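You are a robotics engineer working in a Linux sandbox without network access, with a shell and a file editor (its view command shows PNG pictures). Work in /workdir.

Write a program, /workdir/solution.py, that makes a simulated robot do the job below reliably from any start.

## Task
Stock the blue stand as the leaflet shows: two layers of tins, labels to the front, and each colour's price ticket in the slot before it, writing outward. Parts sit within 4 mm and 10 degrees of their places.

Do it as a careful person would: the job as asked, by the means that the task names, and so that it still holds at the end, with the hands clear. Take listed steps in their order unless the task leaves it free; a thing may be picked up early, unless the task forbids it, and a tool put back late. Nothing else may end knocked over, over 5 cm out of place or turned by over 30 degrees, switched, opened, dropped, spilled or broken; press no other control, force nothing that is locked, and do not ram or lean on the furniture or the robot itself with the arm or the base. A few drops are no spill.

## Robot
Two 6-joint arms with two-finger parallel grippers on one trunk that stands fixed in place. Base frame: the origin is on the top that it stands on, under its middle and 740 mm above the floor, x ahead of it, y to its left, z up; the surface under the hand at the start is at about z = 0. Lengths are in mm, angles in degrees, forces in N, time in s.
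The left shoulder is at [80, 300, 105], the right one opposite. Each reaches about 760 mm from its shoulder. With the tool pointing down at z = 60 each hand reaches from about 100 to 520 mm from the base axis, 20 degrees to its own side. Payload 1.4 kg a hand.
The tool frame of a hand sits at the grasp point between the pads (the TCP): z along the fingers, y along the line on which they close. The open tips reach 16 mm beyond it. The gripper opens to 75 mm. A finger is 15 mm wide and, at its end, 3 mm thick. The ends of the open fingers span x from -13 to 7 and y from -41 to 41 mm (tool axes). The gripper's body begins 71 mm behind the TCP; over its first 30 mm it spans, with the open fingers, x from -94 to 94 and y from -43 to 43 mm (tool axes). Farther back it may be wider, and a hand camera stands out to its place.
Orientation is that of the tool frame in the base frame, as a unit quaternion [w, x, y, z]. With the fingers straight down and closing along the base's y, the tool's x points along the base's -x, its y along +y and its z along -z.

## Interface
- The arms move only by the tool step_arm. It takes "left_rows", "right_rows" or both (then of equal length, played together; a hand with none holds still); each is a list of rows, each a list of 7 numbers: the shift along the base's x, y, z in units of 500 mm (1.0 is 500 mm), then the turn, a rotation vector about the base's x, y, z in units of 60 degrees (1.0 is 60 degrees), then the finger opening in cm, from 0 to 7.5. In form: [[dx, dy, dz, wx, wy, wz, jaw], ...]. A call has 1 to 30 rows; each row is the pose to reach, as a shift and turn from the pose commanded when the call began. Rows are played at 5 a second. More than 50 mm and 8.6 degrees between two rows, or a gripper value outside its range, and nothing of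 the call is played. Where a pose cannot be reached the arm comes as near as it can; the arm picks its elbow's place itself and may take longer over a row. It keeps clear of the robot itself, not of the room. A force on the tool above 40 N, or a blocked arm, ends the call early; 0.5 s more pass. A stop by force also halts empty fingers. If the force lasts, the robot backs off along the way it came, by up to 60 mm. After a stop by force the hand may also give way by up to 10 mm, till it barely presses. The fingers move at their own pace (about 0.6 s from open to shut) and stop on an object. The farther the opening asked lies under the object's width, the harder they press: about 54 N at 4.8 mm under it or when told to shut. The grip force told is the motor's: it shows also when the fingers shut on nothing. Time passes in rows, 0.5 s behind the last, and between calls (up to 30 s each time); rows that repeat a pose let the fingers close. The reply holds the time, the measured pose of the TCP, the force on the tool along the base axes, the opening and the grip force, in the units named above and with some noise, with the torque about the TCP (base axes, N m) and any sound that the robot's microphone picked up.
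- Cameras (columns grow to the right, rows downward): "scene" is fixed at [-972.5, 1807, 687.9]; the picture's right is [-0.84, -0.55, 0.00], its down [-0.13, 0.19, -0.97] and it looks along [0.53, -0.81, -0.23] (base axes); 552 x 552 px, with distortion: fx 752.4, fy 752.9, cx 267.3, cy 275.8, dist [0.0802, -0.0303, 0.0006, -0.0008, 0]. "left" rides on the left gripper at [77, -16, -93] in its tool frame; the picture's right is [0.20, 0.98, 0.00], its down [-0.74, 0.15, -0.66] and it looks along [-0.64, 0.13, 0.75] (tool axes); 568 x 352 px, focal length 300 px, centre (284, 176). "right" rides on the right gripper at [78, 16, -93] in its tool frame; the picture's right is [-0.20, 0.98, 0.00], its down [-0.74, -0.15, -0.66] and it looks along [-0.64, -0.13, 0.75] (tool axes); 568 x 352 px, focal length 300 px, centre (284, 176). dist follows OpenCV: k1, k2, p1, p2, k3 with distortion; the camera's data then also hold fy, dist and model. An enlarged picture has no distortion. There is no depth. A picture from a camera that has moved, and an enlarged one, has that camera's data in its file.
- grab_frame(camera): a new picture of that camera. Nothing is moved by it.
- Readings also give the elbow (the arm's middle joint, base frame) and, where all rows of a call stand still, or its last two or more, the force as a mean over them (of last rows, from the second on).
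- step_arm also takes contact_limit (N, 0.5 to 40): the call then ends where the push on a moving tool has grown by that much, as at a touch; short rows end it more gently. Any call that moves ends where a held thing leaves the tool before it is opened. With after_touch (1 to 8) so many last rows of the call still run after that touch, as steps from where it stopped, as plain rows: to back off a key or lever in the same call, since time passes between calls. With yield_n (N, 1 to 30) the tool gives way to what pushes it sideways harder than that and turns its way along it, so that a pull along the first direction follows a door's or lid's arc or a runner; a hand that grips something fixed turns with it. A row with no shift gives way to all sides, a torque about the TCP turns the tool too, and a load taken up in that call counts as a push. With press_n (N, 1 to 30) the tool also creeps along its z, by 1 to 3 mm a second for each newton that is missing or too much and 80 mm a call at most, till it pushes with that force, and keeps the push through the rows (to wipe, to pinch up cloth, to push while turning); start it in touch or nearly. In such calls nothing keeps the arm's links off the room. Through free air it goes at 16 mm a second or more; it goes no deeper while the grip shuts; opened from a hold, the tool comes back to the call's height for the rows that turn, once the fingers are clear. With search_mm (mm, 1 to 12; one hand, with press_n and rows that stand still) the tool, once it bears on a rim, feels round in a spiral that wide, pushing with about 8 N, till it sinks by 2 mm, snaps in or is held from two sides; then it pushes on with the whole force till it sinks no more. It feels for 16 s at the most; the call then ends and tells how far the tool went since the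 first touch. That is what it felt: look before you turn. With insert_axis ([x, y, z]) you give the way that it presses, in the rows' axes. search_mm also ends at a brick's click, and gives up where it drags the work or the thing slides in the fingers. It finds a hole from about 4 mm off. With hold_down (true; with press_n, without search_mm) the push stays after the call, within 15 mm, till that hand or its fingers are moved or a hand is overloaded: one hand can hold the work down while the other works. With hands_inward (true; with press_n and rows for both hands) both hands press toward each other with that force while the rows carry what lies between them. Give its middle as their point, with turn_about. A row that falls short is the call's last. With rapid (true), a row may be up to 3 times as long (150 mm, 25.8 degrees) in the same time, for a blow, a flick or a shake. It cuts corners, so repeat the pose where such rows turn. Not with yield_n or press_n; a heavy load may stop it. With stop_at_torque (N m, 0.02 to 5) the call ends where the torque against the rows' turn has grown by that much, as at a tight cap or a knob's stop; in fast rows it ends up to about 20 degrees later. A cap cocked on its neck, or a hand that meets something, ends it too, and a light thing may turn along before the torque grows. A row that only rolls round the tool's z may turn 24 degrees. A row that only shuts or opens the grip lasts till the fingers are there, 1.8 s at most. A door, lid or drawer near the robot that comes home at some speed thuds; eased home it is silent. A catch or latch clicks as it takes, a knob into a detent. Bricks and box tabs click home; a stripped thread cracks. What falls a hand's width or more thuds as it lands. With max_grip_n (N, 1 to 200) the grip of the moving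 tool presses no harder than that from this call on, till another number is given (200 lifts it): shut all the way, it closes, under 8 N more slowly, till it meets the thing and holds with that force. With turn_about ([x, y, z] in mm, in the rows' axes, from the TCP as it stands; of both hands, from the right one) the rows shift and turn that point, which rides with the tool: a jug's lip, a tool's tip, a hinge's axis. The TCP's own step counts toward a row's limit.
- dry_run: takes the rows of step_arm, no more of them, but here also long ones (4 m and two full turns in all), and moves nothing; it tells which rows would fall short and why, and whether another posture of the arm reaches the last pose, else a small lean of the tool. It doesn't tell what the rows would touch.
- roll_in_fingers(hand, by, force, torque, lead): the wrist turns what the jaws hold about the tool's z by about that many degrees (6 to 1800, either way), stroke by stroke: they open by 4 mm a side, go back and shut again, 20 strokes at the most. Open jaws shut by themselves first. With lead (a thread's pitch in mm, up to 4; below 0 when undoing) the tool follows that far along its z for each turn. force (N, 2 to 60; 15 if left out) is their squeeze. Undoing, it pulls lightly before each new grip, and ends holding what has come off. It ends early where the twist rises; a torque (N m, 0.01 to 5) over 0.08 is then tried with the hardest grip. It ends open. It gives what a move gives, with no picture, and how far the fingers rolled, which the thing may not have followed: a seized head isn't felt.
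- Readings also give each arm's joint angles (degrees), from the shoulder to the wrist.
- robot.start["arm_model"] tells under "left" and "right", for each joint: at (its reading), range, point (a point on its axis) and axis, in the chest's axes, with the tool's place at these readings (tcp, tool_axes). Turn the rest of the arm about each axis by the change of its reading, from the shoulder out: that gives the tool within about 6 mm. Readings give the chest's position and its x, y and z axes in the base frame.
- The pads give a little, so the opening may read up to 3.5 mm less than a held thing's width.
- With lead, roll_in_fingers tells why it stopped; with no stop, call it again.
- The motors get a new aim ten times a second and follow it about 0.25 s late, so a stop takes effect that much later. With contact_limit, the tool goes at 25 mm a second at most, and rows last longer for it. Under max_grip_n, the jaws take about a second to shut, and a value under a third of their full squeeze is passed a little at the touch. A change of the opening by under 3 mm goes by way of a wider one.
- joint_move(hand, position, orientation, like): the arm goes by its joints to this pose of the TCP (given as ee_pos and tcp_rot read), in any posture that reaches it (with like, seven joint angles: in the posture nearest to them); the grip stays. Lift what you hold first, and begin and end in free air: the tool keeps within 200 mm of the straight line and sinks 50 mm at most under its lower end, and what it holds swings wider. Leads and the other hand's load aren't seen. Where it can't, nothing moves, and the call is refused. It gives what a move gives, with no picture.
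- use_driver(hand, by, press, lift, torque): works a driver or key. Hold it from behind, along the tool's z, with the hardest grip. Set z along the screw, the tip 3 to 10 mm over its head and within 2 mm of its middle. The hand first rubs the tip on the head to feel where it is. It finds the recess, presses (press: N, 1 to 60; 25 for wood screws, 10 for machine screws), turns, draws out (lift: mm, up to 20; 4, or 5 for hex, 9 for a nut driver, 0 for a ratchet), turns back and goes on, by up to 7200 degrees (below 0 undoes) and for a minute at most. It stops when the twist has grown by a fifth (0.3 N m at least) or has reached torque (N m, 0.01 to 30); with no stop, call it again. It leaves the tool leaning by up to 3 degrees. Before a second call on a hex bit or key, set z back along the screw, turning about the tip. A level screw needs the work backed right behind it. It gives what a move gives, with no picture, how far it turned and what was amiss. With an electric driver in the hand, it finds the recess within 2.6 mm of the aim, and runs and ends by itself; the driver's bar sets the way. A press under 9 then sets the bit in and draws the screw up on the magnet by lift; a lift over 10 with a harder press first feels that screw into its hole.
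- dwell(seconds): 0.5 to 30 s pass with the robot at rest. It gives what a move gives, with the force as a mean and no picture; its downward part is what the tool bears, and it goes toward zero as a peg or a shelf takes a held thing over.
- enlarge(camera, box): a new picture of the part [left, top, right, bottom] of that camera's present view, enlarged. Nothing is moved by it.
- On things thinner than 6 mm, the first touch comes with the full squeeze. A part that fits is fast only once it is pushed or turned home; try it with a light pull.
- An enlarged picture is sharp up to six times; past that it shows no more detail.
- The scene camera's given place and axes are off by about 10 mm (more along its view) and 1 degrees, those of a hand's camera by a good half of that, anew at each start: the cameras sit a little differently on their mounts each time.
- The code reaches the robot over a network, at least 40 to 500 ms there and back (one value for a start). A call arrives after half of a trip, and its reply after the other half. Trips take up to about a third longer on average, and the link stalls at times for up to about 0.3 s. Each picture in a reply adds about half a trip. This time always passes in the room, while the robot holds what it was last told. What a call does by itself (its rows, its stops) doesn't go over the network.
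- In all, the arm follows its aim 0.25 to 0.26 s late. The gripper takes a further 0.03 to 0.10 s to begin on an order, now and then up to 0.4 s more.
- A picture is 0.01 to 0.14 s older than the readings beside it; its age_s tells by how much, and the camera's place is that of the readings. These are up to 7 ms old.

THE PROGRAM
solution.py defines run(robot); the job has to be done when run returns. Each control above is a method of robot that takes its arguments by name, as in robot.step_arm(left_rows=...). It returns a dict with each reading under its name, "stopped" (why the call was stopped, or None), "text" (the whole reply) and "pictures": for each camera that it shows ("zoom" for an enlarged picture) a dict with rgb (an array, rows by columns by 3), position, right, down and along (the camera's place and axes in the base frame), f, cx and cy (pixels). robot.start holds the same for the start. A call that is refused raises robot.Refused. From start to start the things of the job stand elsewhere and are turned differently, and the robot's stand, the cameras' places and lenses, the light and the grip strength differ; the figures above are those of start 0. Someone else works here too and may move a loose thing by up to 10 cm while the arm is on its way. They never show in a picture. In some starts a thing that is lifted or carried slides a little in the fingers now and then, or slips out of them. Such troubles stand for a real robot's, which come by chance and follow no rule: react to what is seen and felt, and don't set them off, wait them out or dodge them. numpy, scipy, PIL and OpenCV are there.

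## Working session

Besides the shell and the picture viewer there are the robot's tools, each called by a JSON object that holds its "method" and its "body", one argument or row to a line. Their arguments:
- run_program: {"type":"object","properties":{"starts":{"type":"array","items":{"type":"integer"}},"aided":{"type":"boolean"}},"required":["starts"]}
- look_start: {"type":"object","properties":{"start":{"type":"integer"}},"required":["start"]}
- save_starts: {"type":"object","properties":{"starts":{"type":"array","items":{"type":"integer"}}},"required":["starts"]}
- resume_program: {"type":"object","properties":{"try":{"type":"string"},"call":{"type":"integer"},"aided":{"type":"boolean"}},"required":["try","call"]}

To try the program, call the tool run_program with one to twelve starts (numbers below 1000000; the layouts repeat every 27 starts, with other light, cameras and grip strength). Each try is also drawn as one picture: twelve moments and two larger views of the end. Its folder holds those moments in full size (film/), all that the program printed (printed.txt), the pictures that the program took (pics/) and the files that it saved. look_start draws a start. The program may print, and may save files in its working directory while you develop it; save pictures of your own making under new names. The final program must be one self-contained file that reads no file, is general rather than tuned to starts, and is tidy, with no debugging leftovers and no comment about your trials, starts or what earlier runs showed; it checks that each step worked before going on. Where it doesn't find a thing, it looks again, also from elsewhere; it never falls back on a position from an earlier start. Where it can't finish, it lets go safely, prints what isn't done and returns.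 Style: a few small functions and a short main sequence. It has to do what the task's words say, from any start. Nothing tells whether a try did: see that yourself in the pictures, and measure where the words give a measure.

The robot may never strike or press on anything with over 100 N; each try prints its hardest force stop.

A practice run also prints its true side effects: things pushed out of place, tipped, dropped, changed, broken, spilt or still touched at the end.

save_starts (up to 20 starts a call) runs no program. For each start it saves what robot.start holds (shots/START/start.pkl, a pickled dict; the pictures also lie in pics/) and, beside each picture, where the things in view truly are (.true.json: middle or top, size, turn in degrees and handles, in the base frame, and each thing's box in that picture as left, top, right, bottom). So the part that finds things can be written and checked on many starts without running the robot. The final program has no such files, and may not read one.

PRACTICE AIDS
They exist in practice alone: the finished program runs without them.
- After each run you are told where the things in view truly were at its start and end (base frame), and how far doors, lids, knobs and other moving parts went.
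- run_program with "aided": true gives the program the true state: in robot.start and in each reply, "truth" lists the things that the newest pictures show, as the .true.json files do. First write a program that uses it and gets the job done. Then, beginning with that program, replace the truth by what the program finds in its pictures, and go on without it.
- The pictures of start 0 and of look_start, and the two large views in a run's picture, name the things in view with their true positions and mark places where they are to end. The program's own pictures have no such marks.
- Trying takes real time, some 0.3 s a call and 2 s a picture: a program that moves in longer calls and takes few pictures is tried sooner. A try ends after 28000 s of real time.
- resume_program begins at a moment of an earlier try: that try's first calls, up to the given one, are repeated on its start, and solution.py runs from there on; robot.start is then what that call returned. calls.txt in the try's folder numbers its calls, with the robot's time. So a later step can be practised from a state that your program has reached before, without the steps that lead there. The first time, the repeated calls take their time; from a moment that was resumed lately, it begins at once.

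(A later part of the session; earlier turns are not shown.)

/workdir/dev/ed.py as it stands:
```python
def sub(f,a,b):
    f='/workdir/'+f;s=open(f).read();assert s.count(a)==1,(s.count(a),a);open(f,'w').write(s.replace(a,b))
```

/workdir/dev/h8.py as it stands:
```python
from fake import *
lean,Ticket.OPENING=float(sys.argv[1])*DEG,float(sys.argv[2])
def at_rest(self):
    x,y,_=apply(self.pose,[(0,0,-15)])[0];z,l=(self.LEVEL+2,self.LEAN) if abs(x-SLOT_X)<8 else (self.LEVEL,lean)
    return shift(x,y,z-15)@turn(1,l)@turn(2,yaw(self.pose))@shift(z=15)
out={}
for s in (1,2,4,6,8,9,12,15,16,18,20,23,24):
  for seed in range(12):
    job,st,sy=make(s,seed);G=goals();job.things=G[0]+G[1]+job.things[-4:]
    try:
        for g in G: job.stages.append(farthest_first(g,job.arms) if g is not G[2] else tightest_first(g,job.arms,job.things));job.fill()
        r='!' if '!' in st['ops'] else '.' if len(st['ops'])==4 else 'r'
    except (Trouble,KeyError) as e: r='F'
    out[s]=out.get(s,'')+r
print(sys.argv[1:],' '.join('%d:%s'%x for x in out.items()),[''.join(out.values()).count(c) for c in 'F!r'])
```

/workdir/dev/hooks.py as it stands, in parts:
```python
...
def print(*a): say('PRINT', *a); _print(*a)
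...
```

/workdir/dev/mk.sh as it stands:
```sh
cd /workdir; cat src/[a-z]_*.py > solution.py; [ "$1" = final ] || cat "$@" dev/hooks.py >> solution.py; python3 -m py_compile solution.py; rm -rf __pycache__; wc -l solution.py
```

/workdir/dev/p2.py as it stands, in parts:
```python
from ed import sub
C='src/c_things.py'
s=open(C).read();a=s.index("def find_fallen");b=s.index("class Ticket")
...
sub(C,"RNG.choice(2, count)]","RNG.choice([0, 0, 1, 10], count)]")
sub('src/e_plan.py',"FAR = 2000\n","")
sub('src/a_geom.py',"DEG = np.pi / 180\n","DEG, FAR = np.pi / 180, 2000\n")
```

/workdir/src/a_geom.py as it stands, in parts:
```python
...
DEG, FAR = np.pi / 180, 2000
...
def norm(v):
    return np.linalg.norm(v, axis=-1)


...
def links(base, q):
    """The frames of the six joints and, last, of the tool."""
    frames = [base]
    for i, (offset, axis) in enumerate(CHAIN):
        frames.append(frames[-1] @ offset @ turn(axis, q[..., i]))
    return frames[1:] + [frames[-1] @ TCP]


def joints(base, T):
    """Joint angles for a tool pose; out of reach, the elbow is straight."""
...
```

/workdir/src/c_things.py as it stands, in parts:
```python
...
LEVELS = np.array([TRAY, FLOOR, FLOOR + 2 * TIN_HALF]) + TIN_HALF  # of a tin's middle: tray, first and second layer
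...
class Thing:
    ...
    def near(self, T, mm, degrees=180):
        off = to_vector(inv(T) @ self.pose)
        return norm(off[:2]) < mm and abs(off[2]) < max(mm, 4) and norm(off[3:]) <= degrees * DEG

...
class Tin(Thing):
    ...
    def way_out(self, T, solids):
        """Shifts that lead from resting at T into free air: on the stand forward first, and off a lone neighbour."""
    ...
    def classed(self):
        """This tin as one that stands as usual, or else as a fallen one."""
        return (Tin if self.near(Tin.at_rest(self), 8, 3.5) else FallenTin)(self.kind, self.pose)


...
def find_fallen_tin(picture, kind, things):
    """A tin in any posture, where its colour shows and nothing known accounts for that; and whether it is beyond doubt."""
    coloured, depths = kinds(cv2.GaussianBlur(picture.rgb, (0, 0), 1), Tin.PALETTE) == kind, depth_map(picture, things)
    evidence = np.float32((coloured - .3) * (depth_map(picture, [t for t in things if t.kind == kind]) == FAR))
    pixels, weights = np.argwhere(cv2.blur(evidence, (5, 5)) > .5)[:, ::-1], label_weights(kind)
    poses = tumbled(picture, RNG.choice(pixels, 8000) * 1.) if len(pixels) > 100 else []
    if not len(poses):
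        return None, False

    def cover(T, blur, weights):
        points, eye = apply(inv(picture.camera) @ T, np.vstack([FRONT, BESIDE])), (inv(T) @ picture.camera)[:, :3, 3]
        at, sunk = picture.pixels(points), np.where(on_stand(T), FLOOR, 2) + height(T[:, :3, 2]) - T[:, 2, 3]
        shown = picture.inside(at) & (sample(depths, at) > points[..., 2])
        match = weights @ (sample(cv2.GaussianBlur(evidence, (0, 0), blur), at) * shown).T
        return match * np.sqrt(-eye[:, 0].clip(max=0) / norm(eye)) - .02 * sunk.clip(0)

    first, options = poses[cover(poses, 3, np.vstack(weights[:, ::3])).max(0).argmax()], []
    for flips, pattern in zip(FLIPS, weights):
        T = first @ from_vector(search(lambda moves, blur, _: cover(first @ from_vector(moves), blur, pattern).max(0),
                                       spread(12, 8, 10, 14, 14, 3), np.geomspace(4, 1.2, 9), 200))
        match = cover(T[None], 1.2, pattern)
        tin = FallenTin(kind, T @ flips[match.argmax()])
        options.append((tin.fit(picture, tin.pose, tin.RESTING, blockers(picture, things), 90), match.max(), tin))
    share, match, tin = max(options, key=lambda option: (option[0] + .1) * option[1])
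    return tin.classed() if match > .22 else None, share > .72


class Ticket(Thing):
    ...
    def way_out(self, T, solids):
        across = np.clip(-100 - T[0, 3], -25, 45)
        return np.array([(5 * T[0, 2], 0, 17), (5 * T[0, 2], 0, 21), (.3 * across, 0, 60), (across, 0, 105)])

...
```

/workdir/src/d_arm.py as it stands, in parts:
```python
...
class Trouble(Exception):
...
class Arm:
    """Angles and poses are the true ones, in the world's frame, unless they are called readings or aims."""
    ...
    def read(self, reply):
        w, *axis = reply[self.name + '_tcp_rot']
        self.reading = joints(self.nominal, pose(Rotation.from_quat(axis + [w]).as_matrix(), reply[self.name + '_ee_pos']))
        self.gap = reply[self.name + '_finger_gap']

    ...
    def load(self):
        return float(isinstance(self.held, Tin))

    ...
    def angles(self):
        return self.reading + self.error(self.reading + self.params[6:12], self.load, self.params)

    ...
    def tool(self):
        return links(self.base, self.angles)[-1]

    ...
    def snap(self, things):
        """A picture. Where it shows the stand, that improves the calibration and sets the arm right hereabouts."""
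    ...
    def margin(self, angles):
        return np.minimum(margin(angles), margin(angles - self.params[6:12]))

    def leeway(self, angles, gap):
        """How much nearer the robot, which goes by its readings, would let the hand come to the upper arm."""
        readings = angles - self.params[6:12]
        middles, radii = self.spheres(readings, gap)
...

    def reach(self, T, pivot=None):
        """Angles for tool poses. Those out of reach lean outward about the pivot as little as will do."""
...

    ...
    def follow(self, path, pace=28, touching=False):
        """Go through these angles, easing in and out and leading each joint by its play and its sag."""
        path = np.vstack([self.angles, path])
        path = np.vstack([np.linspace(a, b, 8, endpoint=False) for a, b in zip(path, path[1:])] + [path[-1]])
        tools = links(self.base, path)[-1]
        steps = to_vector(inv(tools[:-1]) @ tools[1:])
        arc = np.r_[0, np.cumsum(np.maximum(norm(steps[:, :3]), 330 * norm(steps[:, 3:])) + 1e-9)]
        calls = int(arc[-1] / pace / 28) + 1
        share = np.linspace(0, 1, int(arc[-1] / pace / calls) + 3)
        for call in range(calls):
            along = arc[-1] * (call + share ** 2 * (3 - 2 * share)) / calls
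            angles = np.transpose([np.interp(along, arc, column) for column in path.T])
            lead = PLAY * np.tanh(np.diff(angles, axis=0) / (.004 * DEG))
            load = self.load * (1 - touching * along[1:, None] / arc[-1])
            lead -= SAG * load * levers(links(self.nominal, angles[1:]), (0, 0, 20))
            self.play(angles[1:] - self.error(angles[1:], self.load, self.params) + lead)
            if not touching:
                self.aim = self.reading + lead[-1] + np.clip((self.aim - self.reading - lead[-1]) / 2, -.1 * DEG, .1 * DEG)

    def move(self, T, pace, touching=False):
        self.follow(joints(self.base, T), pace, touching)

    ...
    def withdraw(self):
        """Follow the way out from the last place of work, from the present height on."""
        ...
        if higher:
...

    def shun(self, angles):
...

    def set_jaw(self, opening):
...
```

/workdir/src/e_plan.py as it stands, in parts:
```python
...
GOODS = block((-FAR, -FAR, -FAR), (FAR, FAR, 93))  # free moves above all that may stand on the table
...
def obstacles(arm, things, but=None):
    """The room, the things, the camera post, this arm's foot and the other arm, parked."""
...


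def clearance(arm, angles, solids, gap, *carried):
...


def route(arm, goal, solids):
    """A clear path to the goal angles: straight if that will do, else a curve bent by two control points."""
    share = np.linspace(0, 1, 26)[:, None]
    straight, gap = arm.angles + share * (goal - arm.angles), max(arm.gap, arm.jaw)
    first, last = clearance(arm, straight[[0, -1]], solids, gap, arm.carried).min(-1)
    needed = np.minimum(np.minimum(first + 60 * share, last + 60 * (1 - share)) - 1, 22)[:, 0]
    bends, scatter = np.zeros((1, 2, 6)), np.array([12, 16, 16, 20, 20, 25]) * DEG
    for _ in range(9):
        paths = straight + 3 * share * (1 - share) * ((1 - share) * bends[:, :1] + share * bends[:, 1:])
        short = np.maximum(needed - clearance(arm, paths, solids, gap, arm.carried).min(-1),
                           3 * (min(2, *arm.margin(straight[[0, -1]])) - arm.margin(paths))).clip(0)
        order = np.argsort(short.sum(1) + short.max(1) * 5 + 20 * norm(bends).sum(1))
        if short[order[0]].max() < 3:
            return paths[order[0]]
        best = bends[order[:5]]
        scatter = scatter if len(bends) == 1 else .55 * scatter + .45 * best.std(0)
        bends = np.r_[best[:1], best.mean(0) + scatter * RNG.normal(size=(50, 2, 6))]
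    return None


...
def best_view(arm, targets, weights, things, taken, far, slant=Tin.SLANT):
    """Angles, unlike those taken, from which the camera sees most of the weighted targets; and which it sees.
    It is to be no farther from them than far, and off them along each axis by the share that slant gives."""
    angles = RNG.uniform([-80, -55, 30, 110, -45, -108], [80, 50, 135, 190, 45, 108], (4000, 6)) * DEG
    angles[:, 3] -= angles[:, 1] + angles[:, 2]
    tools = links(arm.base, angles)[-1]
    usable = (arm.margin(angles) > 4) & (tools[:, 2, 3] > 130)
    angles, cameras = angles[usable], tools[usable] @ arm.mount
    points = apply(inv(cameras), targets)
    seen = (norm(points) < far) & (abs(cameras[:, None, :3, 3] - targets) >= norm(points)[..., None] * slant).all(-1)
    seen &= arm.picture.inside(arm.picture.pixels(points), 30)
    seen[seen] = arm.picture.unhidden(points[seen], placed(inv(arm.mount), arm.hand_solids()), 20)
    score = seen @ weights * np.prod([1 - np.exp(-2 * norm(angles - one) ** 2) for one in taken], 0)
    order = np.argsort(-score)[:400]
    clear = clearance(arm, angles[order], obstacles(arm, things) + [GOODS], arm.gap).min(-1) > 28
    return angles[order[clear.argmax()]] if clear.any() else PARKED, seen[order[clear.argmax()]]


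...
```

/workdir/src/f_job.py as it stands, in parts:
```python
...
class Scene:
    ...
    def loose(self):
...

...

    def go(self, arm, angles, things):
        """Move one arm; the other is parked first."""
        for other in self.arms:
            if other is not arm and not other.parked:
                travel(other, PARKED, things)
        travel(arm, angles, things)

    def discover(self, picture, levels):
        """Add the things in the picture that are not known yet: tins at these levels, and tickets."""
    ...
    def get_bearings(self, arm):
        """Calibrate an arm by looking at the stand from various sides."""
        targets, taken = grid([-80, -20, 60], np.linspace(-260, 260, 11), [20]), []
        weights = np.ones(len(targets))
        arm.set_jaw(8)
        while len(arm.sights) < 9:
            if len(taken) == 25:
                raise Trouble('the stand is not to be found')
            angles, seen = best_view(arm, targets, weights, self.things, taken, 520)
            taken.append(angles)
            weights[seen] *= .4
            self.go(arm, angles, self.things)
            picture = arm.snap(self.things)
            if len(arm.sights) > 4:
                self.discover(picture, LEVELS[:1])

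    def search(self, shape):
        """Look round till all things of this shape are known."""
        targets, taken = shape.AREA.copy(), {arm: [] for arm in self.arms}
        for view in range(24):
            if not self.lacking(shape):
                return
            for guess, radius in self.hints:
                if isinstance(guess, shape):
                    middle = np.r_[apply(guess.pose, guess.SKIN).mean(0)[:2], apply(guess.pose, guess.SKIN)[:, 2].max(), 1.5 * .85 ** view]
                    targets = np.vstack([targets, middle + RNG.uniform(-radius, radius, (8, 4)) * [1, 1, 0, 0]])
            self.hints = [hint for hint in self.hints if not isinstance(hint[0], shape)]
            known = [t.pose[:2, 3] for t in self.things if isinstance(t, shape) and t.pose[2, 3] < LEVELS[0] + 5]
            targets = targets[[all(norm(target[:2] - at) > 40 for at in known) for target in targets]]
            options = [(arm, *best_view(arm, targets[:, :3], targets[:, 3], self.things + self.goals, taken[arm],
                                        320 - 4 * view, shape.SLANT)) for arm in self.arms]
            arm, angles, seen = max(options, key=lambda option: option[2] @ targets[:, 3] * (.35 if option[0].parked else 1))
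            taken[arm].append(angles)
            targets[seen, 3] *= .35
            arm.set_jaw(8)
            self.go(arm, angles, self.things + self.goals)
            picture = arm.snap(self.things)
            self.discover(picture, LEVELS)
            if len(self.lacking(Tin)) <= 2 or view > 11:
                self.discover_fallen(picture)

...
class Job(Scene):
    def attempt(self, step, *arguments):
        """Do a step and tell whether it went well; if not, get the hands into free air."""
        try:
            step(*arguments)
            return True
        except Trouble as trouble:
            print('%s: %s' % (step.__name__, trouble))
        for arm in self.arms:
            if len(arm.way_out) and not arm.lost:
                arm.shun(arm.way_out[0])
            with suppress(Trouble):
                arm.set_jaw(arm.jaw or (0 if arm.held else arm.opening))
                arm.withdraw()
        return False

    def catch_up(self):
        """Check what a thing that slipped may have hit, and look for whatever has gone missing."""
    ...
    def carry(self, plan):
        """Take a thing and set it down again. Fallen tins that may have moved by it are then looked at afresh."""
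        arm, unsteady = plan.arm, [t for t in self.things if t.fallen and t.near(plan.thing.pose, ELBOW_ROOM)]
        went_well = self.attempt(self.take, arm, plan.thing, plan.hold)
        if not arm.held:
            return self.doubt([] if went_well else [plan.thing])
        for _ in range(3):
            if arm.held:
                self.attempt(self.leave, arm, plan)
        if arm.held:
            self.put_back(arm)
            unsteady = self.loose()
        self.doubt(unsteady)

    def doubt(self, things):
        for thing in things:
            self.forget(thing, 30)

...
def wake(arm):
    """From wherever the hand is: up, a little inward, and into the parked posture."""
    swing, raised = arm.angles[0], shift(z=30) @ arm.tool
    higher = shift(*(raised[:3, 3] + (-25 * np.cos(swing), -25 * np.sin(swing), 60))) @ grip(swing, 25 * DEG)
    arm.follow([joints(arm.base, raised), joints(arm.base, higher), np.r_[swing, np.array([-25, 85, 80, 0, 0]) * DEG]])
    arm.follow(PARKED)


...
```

```bash
cd /workdir; export OMP_NUM_THREADS=1 PYTHONPATH=$PYTHONPATH:dev; awk '$1>=930 && $1<=1450' runs/029_start364/say.txt | grep -E "take|left at|PRINT|DROP" | cut -c1-130; cat > /tmp/y.py <<'E'
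from truth import *
np.set_printoptions(precision=1,suppress=True,linewidth=220)
out=[];N=0
for d in sorted(glob.glob('runs/029*')+glob.glob('runs/024*')+glob.glob('runs/021*')):
    for e in pickle.load(open(d+'/log.pkl','rb')):
        if e['e']=='play':
            B=BASE[e['arm']];m=norm((links(B,e['reading'])[-1]-links(B,e['aims'][-1])[-1])[:3,3]);N+=1
            if m>17 or 'out of reach' in e['o']['text']: out.append((round(m),d[5:],e['n'],(e['o']['stopped'] or '')[:25],[l[50:130] for l in e['o']['text'].split('\n') if 'out of reach' in l]))
out=[o for o in out if 'row' not in o[3]];print(N,len(out))
for o in sorted(out)[::-1][:22]: print(*o)
E
timeout 300 python3 /tmp/y.py
```

```text
 949 459 take r FallenTin orange (22.2 -385.6 33.1 y123.6 t89.9) tilt -76 True gap 52.7
 976 475    left at (15.4 -301.9 31.3 y-54.6 t89.9) (239, 0.92) relay 
 999 485 take r FallenTin orange (15.6 -300.9 32.3 y-55.0 t89.8) tilt -76 True gap 52.7
1015 496    left at (16.6 -301.9 31.1 y-54.4 t90.1) (241, 0.91) relay 
1044 508 take r FallenTin orange (16.8 -301.9 32.4 y-55.3 t89.7) tilt -76 True gap 52.9
1060 519    left at (15.6 -301.4 31.2 y-54.1 t90.1) (240, 0.91) relay 
1088 531 take r FallenTin orange (15.6 -301.2 32.7 y-54.9 t89.8) tilt -76 True gap 52.6
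1109 546    left at (15.6 -303.1 31.2 y-54.1 t90.2) (242, 0.92) relay 
1134 557 take r FallenTin orange (16.2 -301.4 32.7 y-53.5 t90.3) tilt -76 True gap 52.8
1151 568    left at (15.7 -301.9 31.2 y-54.6 t90.0) (244, 0.92) relay 
1180 580 take r FallenTin orange (16.3 -301.4 32.4 y-53.8 t90.3) tilt -76 True gap 52.9
1195 591    left at (15.1 -301.4 31.0 y-54.3 t90.1) (242, 0.92) relay 
1226 603 take r FallenTin orange (15.1 -301.6 32.6 y-54.4 t90.1) tilt -76 True gap 52.8
1244 616    left at (15.5 -302.4 31.3 y-54.3 t90.0) (239, 0.92) relay 
1276 628 take r FallenTin orange (15.6 -302.3 31.9 y-54.4 t89.9) tilt -76 True gap 53.1
1296 643    left at (15.7 -301.4 31.1 y-54.0 t90.1) (234, 0.9) relay 
1320 653 take r FallenTin orange (16.0 -301.0 31.9 y-54.4 t90.0) tilt -76 True gap 53.0
1338 664    left at (15.6 -301.8 31.3 y-54.9 t90.0) (243, 0.93) relay 
1356 674 take r FallenTin orange (15.9 -302.1 31.7 y-54.3 t90.3) tilt -76 True gap 52.7
1359 675 DROP orange tin at y -307, z 143 (20.1 -307.9 143.5 y-57.5 t90.6)
1361 677 PRINT leave: it slipped out of the fingers
1416 698 take r FallenTin orange (19.2 -308.9 31.8 y-59.2 t89.7) tilt -50 True gap 52.5
1436 708    left at (-91.3 -373.2 49.2 y42.2 t0.6) (183, 0.9) relay 
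20660 74
562 029_start363 275  []
520 029_start372 219  []
514 029_start366 271  []
363 029_start351 742  []
338 029_start365 1157  []
309 029_start366 169  []
305 029_start365 79  []
292 029_start354 521  []
249 029_start372 420  []
240 029_start366 1078  ["arm can: row 2 (row 2: the arm would meet the robot's body; short by 4.0 mm and "]
238 029_start359 258  []
233 029_start368 394  []
182 029_start365 1052  []
178 029_start366 349  []
171 029_start366 681  []
169 029_start366 1076  ["arm can: row 4 (row 4: the arm would meet the robot's body; short by 6.0 mm and "]
159 029_start359 103  []
150 029_start359 3  ['arm can: row 2 (row 2: joint 4 at its end (1 is at the shoulder); short by 6.0 m']
145 029_start359 1  ['rm can: row 2 (row 2: joint 4 at its end (1 is at the shoulder); short by 5.0 mm']
128 029_start354 626  []
116 029_start366 1271  []
110 029_start351 955  []
```

```bash
cd /workdir; export OMP_NUM_THREADS=1 PYTHONPATH=$PYTHONPATH:dev; cat > /tmp/y.py <<'E'
from truth import *
import re
np.set_printoptions(precision=1,suppress=True,linewidth=220)
out=[]
for d in sorted(glob.glob('runs/029*')+glob.glob('runs/024*')+glob.glob('runs/021*')):
    drops={int(l.split()[1])+k for l in open(d+'/say.txt') if 'DROP' in l for k in range(0,4)}
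    for e in pickle.load(open(d+'/log.pkl','rb')):
        if e['e']=='play' and e['n'] not in drops and not e['o']['stopped']:
            B=BASE[e['arm']];m=norm((links(B,e['reading'])[-1]-links(B,e['aims'][-1])[-1])[:3,3])
            if m>19 or 'out of reach' in e['o']['text']: out.append((round(m),d[5:],e['n'],e['load'],[l[60:130] for l in e['o']['text'].split('\n') if 'out of reach' in l]))
for o in sorted(out)[::-1][:22]: print(*o)
for s in range(27):
    try: rb=type('R',(),dict(start=pickle.load(open(f'shots/{s}/start.pkl','rb'))))
    except Exception: continue
    r=[]
    for n in 'left','right':
        arm=Arm(rb,n);P=[];arm.follow=lambda p,*a:P.append(np.vstack([p]));wake(arm)
        if margin(P[0]).min()<3: r.append((n,arm.reading/DEG,arm.tool[:3,3],margin(P[0])))
    if r: print(s,*r)
E
timeout 300 python3 /tmp/y.py
```

```text
240 029_start366 1078 0.0 ["ow 2 (row 2: the arm would meet the robot's body; short by 4.0 mm and "]
169 029_start366 1076 0.0 ["ow 4 (row 4: the arm would meet the robot's body; short by 6.0 mm and "]
150 029_start359 3 0.0 ['ow 2 (row 2: joint 4 at its end (1 is at the shoulder); short by 6.0 m']
145 029_start359 1 0.0 ['w 2 (row 2: joint 4 at its end (1 is at the shoulder); short by 5.0 mm']
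53 029_start366 1075 0.0 ["ow 4 (row 4: the arm would meet the robot's body; short by 6.0 mm and "]
37 029_start365 582 0.0 []
36 029_start365 583 0.0 []
34 029_start365 573 0.0 []
33 029_start365 574 0.0 []
29 029_start366 369 0.0 ["ow 8 (row 8: the arm would meet the robot's body; short by 6.0 mm and "]
28 029_start365 591 0.0 []
27 029_start365 592 0.0 []
27 021_start238 515 0.0 ["ow 4 (row 4: the arm would meet the robot's body; short by 4.0 mm and "]
26 029_start372 346 1.0 ["ow 3 (row 3: the arm would meet the robot's body; short by 4.0 mm and "]
26 029_start366 377 0.0 ["ow 7 (row 7: the arm would meet the robot's body; short by 3.0 mm and "]
24 029_start366 1144 0.0 []
24 021_start238 559 0.0 ["ow 5 (row 5: the arm would meet the robot's body; short by 8.0 mm and "]
24 021_start238 555 0.0 ["ow 5 (row 5: the arm would meet the robot's body; short by 10.0 mm and"]
24 021_start238 543 0.0 ["ow 5 (row 5: the arm would meet the robot's body; short by 11.0 mm and"]
23 029_start372 347 1.0 []
23 029_start359 386 1.0 []
23 021_start244 746 0.0 ["ow 7 (row 7: the arm would meet the robot's body; short by 12.0 mm and"]
0 ('left', array([-0.4, 25.6, 62.6, 93.1,  0.4, -0.4]), array([ 90.5, 346.3, 107.5]), array([ 1.5, 21.7, 21.7])) ('right', array([ 0.3, 26.6, 59.7, 95.4, -0.4,  1. ]), array([  92.9, -246.1,  114.2]), array([-1. , 20.2, 21.7]))
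1 ('left', array([-0.4, 25.6, 62.5, 93.2,  0.4, -0.4]), array([ 90.8, 346.3, 107.5]), array([ 1.4, 21.7, 21.7])) ('right', array([ 0.3, 26.6, 59.6, 95.7, -0.5,  0.6]), array([  91.5, -246.2,  114.5]), array([-1.3, 20.1, 21.7]))
2 ('left', array([-0.4, 25.5, 62.8, 92.3,  0.3, -0.5]), array([ 92.9, 346.5, 106.5]), array([ 2.3, 22. , 21.7])) ('right', array([ 0.4, 26.6, 59.8, 95.4, -0.4,  0.4]), array([  92.5, -246.1,  113.7]), array([-0.9, 20.3, 21.7]))
3 ('left', array([-0.4, 25.6, 61.8, 93.3,  0.3, -0.5]), array([ 93.1, 346.4, 110.1]), array([ 1.2, 21.1, 21.7])) ('right', array([ 0.3, 26.5, 59.5, 96. , -0.2,  0.6]), array([  90.7, -246.9,  115.7]), array([-1.6, 19.8, 21.7]))
4 ('left', array([-0.4, 25.5, 62.6, 92.3,  0.3, -0.3]), array([ 93.6, 346.2, 106.9]), array([ 2.3, 21.9, 21.7])) ('right', array([ 0.4, 26.5, 59.8, 95.3, -0.4,  0.4]), array([  92.7, -246.4,  114. ]), array([-0.9, 20.2, 21.7]))
5 ('left', array([-0.4, 25. , 63.2, 91.9,  0.5, -0.2]), array([ 93.2, 345.9, 107.7]), array([ 2.7, 21.7, 21.7])) ('right', array([ 0.3, 26.6, 59.6, 95.6, -0.4,  0.4]), array([  92.1, -246.8,  114.4]), array([-1.2, 20.1, 21.7]))
6 ('left', array([-0.3, 25.3, 62.6, 92.8,  0.2, -0.5]), array([ 91.5, 347.3, 108.3]), array([ 1.7, 21.5, 21.7])) ('right', array([ 0.3, 26.7, 59.3, 95.9, -0.4,  0.5]), array([  91.9, -246.6,  115.2]), array([-1.6, 19.9, 21.7]))
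8 ('left', array([-0.4, 25.9, 58. , 97.2,  0.5, -0.4]), array([ 91.9, 346. , 125.3]), array([-3. , 17.5, 21.7])) ('right', array([ 0.4, 26.7, 57.8, 97.3, -0.3, -0.6]), array([  92.1, -247.1,  121.3]), array([-3. , 18.5, 21.7]))
9 ('left', array([-0.3, 25.6, 61.8, 93.7,  0.5, -0.3]), array([ 91. , 346.6, 110.5]), array([ 0.8, 21. , 21.7]))
10 ('left', array([-0.4, 25.6, 62.5, 92.9,  0.4, -0.5]), array([ 91.8, 346.2, 107.1]), array([ 1.7, 21.8, 21.7])) ('right', array([ 0.3, 26.6, 59.7, 95.6, -0.1,  1.1]), array([  91.9, -247.2,  114.4]), array([-1.2, 20.1, 21.7]))
11 ('left', array([-0.4, 25.6, 62.3, 92.9,  0.2, -0.5]), array([ 92.4, 346.7, 108.2]), array([ 1.6, 21.6, 21.7])) ('right', array([ 0.4, 26.4, 59.8, 95.3, -0.4,  0.2]), array([  92.6, -246.7,  114.6]), array([-0.9, 20.1, 21.7]))
12 ('left', array([-0.3, 25.7, 62.3, 92.8,  0.3, -0.4]), array([ 92.9, 347. , 107.4]), array([ 1.8, 21.7, 21.7])) ('right', array([ 0.4, 26.4, 59.6, 95.5, -0.2,  0.9]), array([  92.7, -246.3,  115.3]), array([-1.1, 19.9, 21.7]))
13 ('left', array([-0.4, 24.8, 63.1, 92. ,  0.2, -0.5]), array([ 92.9, 346.9, 109. ]), array([ 2.6, 21.4, 21.7])) ('right', array([ 0.4, 26.6, 59.6, 95.5, -0.4,  0.4]), array([  92.5, -246.3,  114.4]), array([-1.1, 20.1, 21.7]))
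14 ('left', array([-0.4, 25.7, 62.5, 92.5,  0.2, -0.5]), array([ 93.4, 346.4, 106.5]), array([ 2.1, 22. , 21.7])) ('right', array([ 0.4, 26.6, 59.4, 95.8, -0.4,  0.5]), array([  92.1, -246.4,  115. ]), array([-1.4, 20. , 21.7]))
15 ('left', array([-0.4, 25.6, 62.2, 93.1,  0.2, -0.5]), array([ 92. , 346.6, 108.5]), array([ 1.5, 21.5, 21.7])) ('right', array([ 0.4, 26.6, 59.5, 95.7, -0.4,  0.3]), array([  92.3, -246.5,  115.2]), array([-1.3, 19.9, 21.7]))
16 ('left', array([-0.3, 25.8, 59.5, 95.6,  0.5, -0.5]), array([ 92.5, 346.6, 119. ]), array([-1.3, 19. , 21.7]))
17 ('left', array([-0.3, 25.7, 62.4, 92.8,  0.3, -0.5]), array([ 92.7, 346.6, 107.3]), array([ 1.8, 21.8, 21.7]))
18 ('left', array([-0.4, 25.7, 60.9, 94.4,  0.4, -0.5]), array([ 91.8, 346.5, 113.8]), array([ 0. , 20.2, 21.7])) ('right', array([ 0.4, 26.6, 59.6, 95.6, -0.5,  0.2]), array([  92. , -246.3,  114.5]), array([-1.2, 20.1, 21.7]))
19 ('left', array([-0.3, 25.7, 61.9, 93.7,  0.4, -0.5]), array([ 90.9, 346.6, 109.6]), array([ 0.9, 21.2, 21.7]))
20 ('left', array([-0.4, 25.7, 62.3, 93.1,  0.4, -0.5]), array([ 91.4, 346.4, 107.8]), array([ 1.4, 21.6, 21.7])) ('right', array([ 0.4, 26.2, 60.1, 95.2, -0.5,  0.2]), array([  91.8, -246.2,  114.7]), array([-0.8, 20. , 21.7]))
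22 ('left', array([-0.4, 25.1, 63.2, 91.7,  0.5, -0.4]), array([ 93.7, 345.9, 106.6]), array([ 2.9, 21.9, 21.7])) ('right', array([ 0.4, 24.3, 59.9, 94.8, -0.5,  0.1]), array([  93.8, -246. ,  125.7]), array([-0.6, 17.5, 21.7]))
23 ('left', array([-0.3, 25.5, 63. , 92.7,  0.5, -0.3]), array([ 90.6, 346.5, 106.2]), array([ 1.9, 22. , 21.7])) ('right', array([ 0.3, 26.6, 60. , 95.2, -0.5,  0.5]), array([  92.5, -246.3,  112.8]), array([-0.7, 20.5, 21.7]))
24 ('left', array([-0.3, 25.6, 62.3, 94.2,  0.5, -0.3]), array([ 87. , 346.4, 108.9]), array([ 0.4, 21.3, 21.7])) ('right', array([ 0.4, 26.3, 60. , 95.2, -0.1,  0.6]), array([  92.3, -247.1,  114.3]), array([-0.8, 20.1, 21.7]))
25 ('left', array([-0.4, 25.7, 62. , 93.3,  0.4, -0.3]), array([ 92. , 346.1, 109. ]), array([ 1.2, 21.4, 21.7])) ('right', array([ 0.3, 26.5, 59.4, 96. , -0.4,  0.5]), array([  91.2, -246.7,  115.9]), array([-1.6, 19.8, 21.7]))
26 ('left', array([-0.4, 25.6, 62.5, 94.3,  0.4, -0.4]), array([ 86.2, 346. , 109. ]), array([ 0.3, 21.3, 21.7])) ('right', array([ 0.4, 26.8, 59.4, 95.7, -0.4,  0.4]), array([  92.8, -246. ,  114.3]), array([-1.3, 20.1, 21.7]))
```

```bash
cd /workdir; cat > /tmp/z.py <<'E'
import glob,re,numpy as np
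tot={'Tin':[0,0,0],'Ticket':[0,0,0]}
for d in sorted(glob.glob('runs/019*')+glob.glob('runs/02[0149]*')):
    L=open(d+'/say.txt').read().split('\n');ev=[];cur=None;n={'Tin':0,'Ticket':0};pend=[];drop=False
    for l in L:
        if 'DROP' in l: drop=True
        m=re.search(r'hold \[(.*?)\] \((\d+), ([\d.]+)',l)
        if m:
            v=np.array(m[1].split(),float);pend.append(v)
        m=re.search(r'take [lr] (\w+)',l)
        if m: cur='Ticket' if m[1]=='Ticket' else 'Tin';n[cur]+=1;fallen=m[1]=='FallenTin'
        if 'left at' in l or 'slipped' in l:
            if 'slipped' in l and not drop: ev.append(cur+':out')
            elif not drop and pend and not fallen and max(abs(v[2]) for v in pend)>3: ev.append('%s:%.0f'%(cur,max((v[2] for v in pend),key=abs)))
            pend=[];drop=False
    if ev: print(d[5:],n['Tin'],n['Ticket'],*ev)
E
python3 /tmp/z.py
```

```text
019_start108 8 0 Tin:-4
019_start109 12 0 Tin:out
019_start117 25 4 Tin:-4 Tin:-5 Tin:out Tin:-7
019_start121 26 4 Tin:-4 Tin:-5 Tin:-4
019_start133 21 0 Tin:out Tin:-4 Tin:out
020_start189 23 4 Tin:-6 Tin:-5 Tin:out Tin:-4
020_start192 28 18 Tin:-5
020_start194 35 4 Tin:-5
020_start195 27 0 Tin:4
020_start204 24 4 Tin:out Tin:-3
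020_start207 29 4 Tin:3
020_start210 29 4 Tin:4
021_start222 26 4 Tin:-4 Tin:-5 Tin:out Tin:-26 Tin:out
021_start235 27 4 Tin:out Tin:out Tin:out
021_start240 23 4 Tin:-6
021_start242 30 5 Tin:out Tin:out Tin:-3 Tin:-6
021_start244 36 5 Tin:out Tin:-7 Tin:out Tin:out Tin:out
021_start247 22 5 Tin:-32
024_start271 27 6 Tin:-5 Tin:-5 Ticket:-5
024_start274 23 4 Tin:-7 Tin:-5
024_start276 24 4 Tin:-3 Tin:-6
024_start286 27 4 Tin:-6 Tin:-9 Tin:-24 Tin:-6
024_start295 26 4 Tin:-24 Tin:-6 Tin:out Tin:-6 Tin:out
029_start351 35 20 Tin:-4 Tin:-5 Tin:out Tin:-5 Tin:-5 Tin:-32
029_start354 32 0 Tin:-5 Tin:out Tin:out Tin:-3
029_start359 32 5 Tin:-4 Tin:-5 Tin:-9
029_start365 45 0 Tin:6
029_start370 28 11 Tin:-6 Tin:-6 Tin:-4 Tin:-5
029_start372 16 0 Tin:out
```

```bash
cd /workdir; export OMP_NUM_THREADS=1 PYTHONPATH=$PYTHONPATH:dev; python3 - <<'E'
from ed import sub
sub('src/c_things.py',"    return tin.classed() if match > .22 else None, share > .72\n","    return (tin.classed(), share > .72) if match > .22 else (None, False)\n")
sub('src/d_arm.py',"""np.clip((self.aim - self.reading - lead[-1]) / 2, -.1 * DEG, .1 * DEG)
""","""np.clip((self.aim - self.reading - lead[-1]) / 2, -.1 * DEG, .1 * DEG)
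            if norm((self.tool - links(self.base, angles[-1])[-1])[:3, 3]) > 40:
                raise Trouble('the arm is held back')
""")
sub('src/e_plan.py',"""        short = np.maximum(needed - clearance(arm, paths, solids, gap, arm.carried).min(-1),
                           3 * (min(2, *arm.margin(straight[[0, -1]])) - arm.margin(paths))).clip(0)
""","""        short = np.max([needed - clearance(arm, paths, solids, gap, arm.carried).min(-1),
                        min(0, *arm.leeway(ends, gap)) - arm.leeway(paths, gap),
                        3 * (min(2, *arm.margin(ends)) - arm.margin(paths))], 0).clip(0)
""")
sub('src/e_plan.py',"""    straight, gap = arm.angles + share * (goal - arm.angles), max(arm.gap, arm.jaw)
    first, last = clearance(arm, straight[[0, -1]], solids, gap, arm.carried).min(-1)
""","""    ends, gap = np.array([arm.angles, goal]), max(arm.gap, arm.jaw)
    straight = ends[0] + share * (ends[1] - ends[0])
    first, last = clearance(arm, ends, solids, gap, arm.carried).min(-1)
""")
sub('src/e_plan.py',"""    clear = clearance(arm, angles[order], obstacles(arm, things) + [GOODS], arm.gap).min(-1) > 28
""","""    clear = clearance(arm, angles[order], obstacles(arm, things) + [GOODS], arm.gap).min(-1) > 28
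    clear &= arm.leeway(angles[order], arm.gap) > 5
""")
att='''    def attempt(self, step, *arguments):
        """Do a step and tell whether it went well; if not, get the hands into free air."""
        try:
            step(*arguments)
            return True
        except Trouble as trouble:
            print('%s: %s' % (step.__name__, trouble))
        for arm in self.arms:
            if len(arm.way_out) and not arm.lost:
                arm.shun(arm.way_out[0])
            with suppress(Trouble):
                arm.set_jaw(arm.jaw or (0 if arm.held else arm.opening))
                arm.withdraw()
        return False

'''
sub('src/f_job.py',att,'')
sub('src/f_job.py',"    def go(self, arm, angles, things):\n",att+"    def go(self, arm, angles, things):\n")
sub('src/f_job.py',"""            self.go(arm, angles, self.things)
            picture = arm.snap(self.things)
            if len(arm.sights) > 4:""","""            self.attempt(self.go, arm, angles, self.things)
            picture = arm.snap(self.things)
            if len(arm.sights) > 4:""")
sub('src/f_job.py',"""            self.go(arm, angles, self.things + self.goals)
            picture = arm.snap(self.things)
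            self.discover(picture, LEVELS)
""","""            self.attempt(self.go, arm, angles, self.things + self.goals)
            picture = arm.snap(self.things)
            self.discover(picture, LEVELS)
""")
sub('src/f_job.py',"arm.follow([joints(arm.base, raised), joints(arm.base, higher),","arm.follow([arm.reach(raised), joints(arm.base, higher),")
sub('src/f_job.py',"            wake(arm)\n","            job.attempt(wake, arm)\n")
sub('src/f_job.py',"""            unsteady = self.loose()
        self.doubt(unsteady)
""","""            unsteady = self.loose()
        if plan.thing in self.loose() and plan.thing.near(arm.origin, 10, 15):
            arm.shun(joints(arm.base, arm.origin @ plan.hold))
        self.doubt(unsteady)
""")
E
sh dev/mk.sh final; (timeout 500 python3 dev/h8.py 0 15 > /tmp/h8.txt 2>&1 &) ; timeout 560 python3 dev/clear.py 0 2 3 6 8 9 12 16 20 23 > /tmp/clear.txt 2>&1; cat /tmp/h8.txt /tmp/clear.txt; timeout 100 python3 /tmp/y.py | tail -n +23 | cut -c1-200 | head -5
```

```text
1514 solution.py
['0', '15'] 1:..!......... 2:rrr!..r...rr 4:............ 6:r........... 8:............ 9:............ 12:.r.......... 15:............ 16:.r.rrrr!r..r 18:............ 20:............ 23:....!.!.!... 24:............ [0, 6, 15]
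0 ok ops 28 ! 0 X 0 cpu 22 tray [4.7 6.6 7.6] l1 [5.3 7.9 8.2] l2 [ 7.7 10.5 10.8]
2 ok ops 28 ! 0 X 0 cpu 23 tray [5.  6.2 7.2] l1 [4.2 7.9 8.7] l2 [5.  5.8 7.6]
3 ok ops 27 ! 0 X 0 cpu 25 tray [5.8 6.9 7.7] l1 [ 4.2  6.2 10.4] l2 [ 5.1  7.7 10.8]
6 ok ops 28 ! 0 X 0 cpu 26 tray [5.4 6.2 6.3] l1 [ 6.2  7.6 14.3] l2 [4.9 6.3 7.6]
8 ok ops 29 ! 0 X 0 cpu 24 tray [4.2 6.4 6.8] l1 [ 8.7 10.8 10.8] l2 [4.8 5.8 8. ]
9 ok ops 29 ! 0 X 0 cpu 23 tray [6.8 7.  7.2] l1 [ 4.2  8.7 10.8] l2 [2.  5.1 5.8]
12 ok ops 27 ! 0 X 0 cpu 23 tray [6.3 6.8 7. ] l1 [4.2 7.6 8.7] l2 [4.9 6.2 7.6]
16 ok ops 29 ! 0 X 0 cpu 24 tray [7.  7.2 7.6] l1 [ 4.2  8.7 10.8] l2 [5.  5.8 9.1]
20 ok ops 27 ! 0 X 0 cpu 23 tray [5.4 6.2 7.2] l1 [4.2 8.  8.7] l2 [2.1 4.9 5.8]
23 ok ops 29 ! 0 X 0 cpu 22 tray [7.  7.5 8.6] l1 [ 8.1  8.7 10.4] l2 [4.2 4.8 7.9]
0 ('right', array([ 0.3, 26.6, 59.7, 95.4, -0.4,  1. ]), array([  92.9, -246.1,  114.2]), array([ 3. , 20.2, 21.7]))
1 ('right', array([ 0.3, 26.6, 59.6, 95.7, -0.5,  0.6]), array([  91.5, -246.2,  114.5]), array([ 2.6, 20.1, 21.7]))
2 ('right', array([ 0.4, 26.6, 59.8, 95.4, -0.4,  0.4]), array([  92.5, -246.1,  113.7]), array([ 3. , 20.3, 21.7]))
5 ('left', array([-0.4, 25. , 63.2, 91.9,  0.5, -0.2]), array([ 93.2, 345.9, 107.7]), array([ 2.7, 21.7, 21.7])) ('right', array([ 0.3, 26.6, 59.6, 95.6, -0.4,  0.4]), array([  92.1, -246.8,  114.4]),
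10 ('right', array([ 0.3, 26.6, 59.7, 95.6, -0.1,  1.1]), array([  91.9, -247.2,  114.4]), array([ 2.7, 20.1, 21.7]))
```

```bash
cd /workdir; sh dev/mk.sh final; wc -l solution.py; ls runs | tail -20; python3 -c "import ast;ast.parse(open('solution.py').read())"
```

```text
1514 solution.py
1514 solution.py
028_start333
028_start334
028_start335
028_start340
028_start342
028_start344
028_start347
028_start361
029_start351
029_start354
029_start356
029_start359
029_start363
029_start364
029_start365
029_start366
029_start368
029_start370
029_start372
029_start375
```

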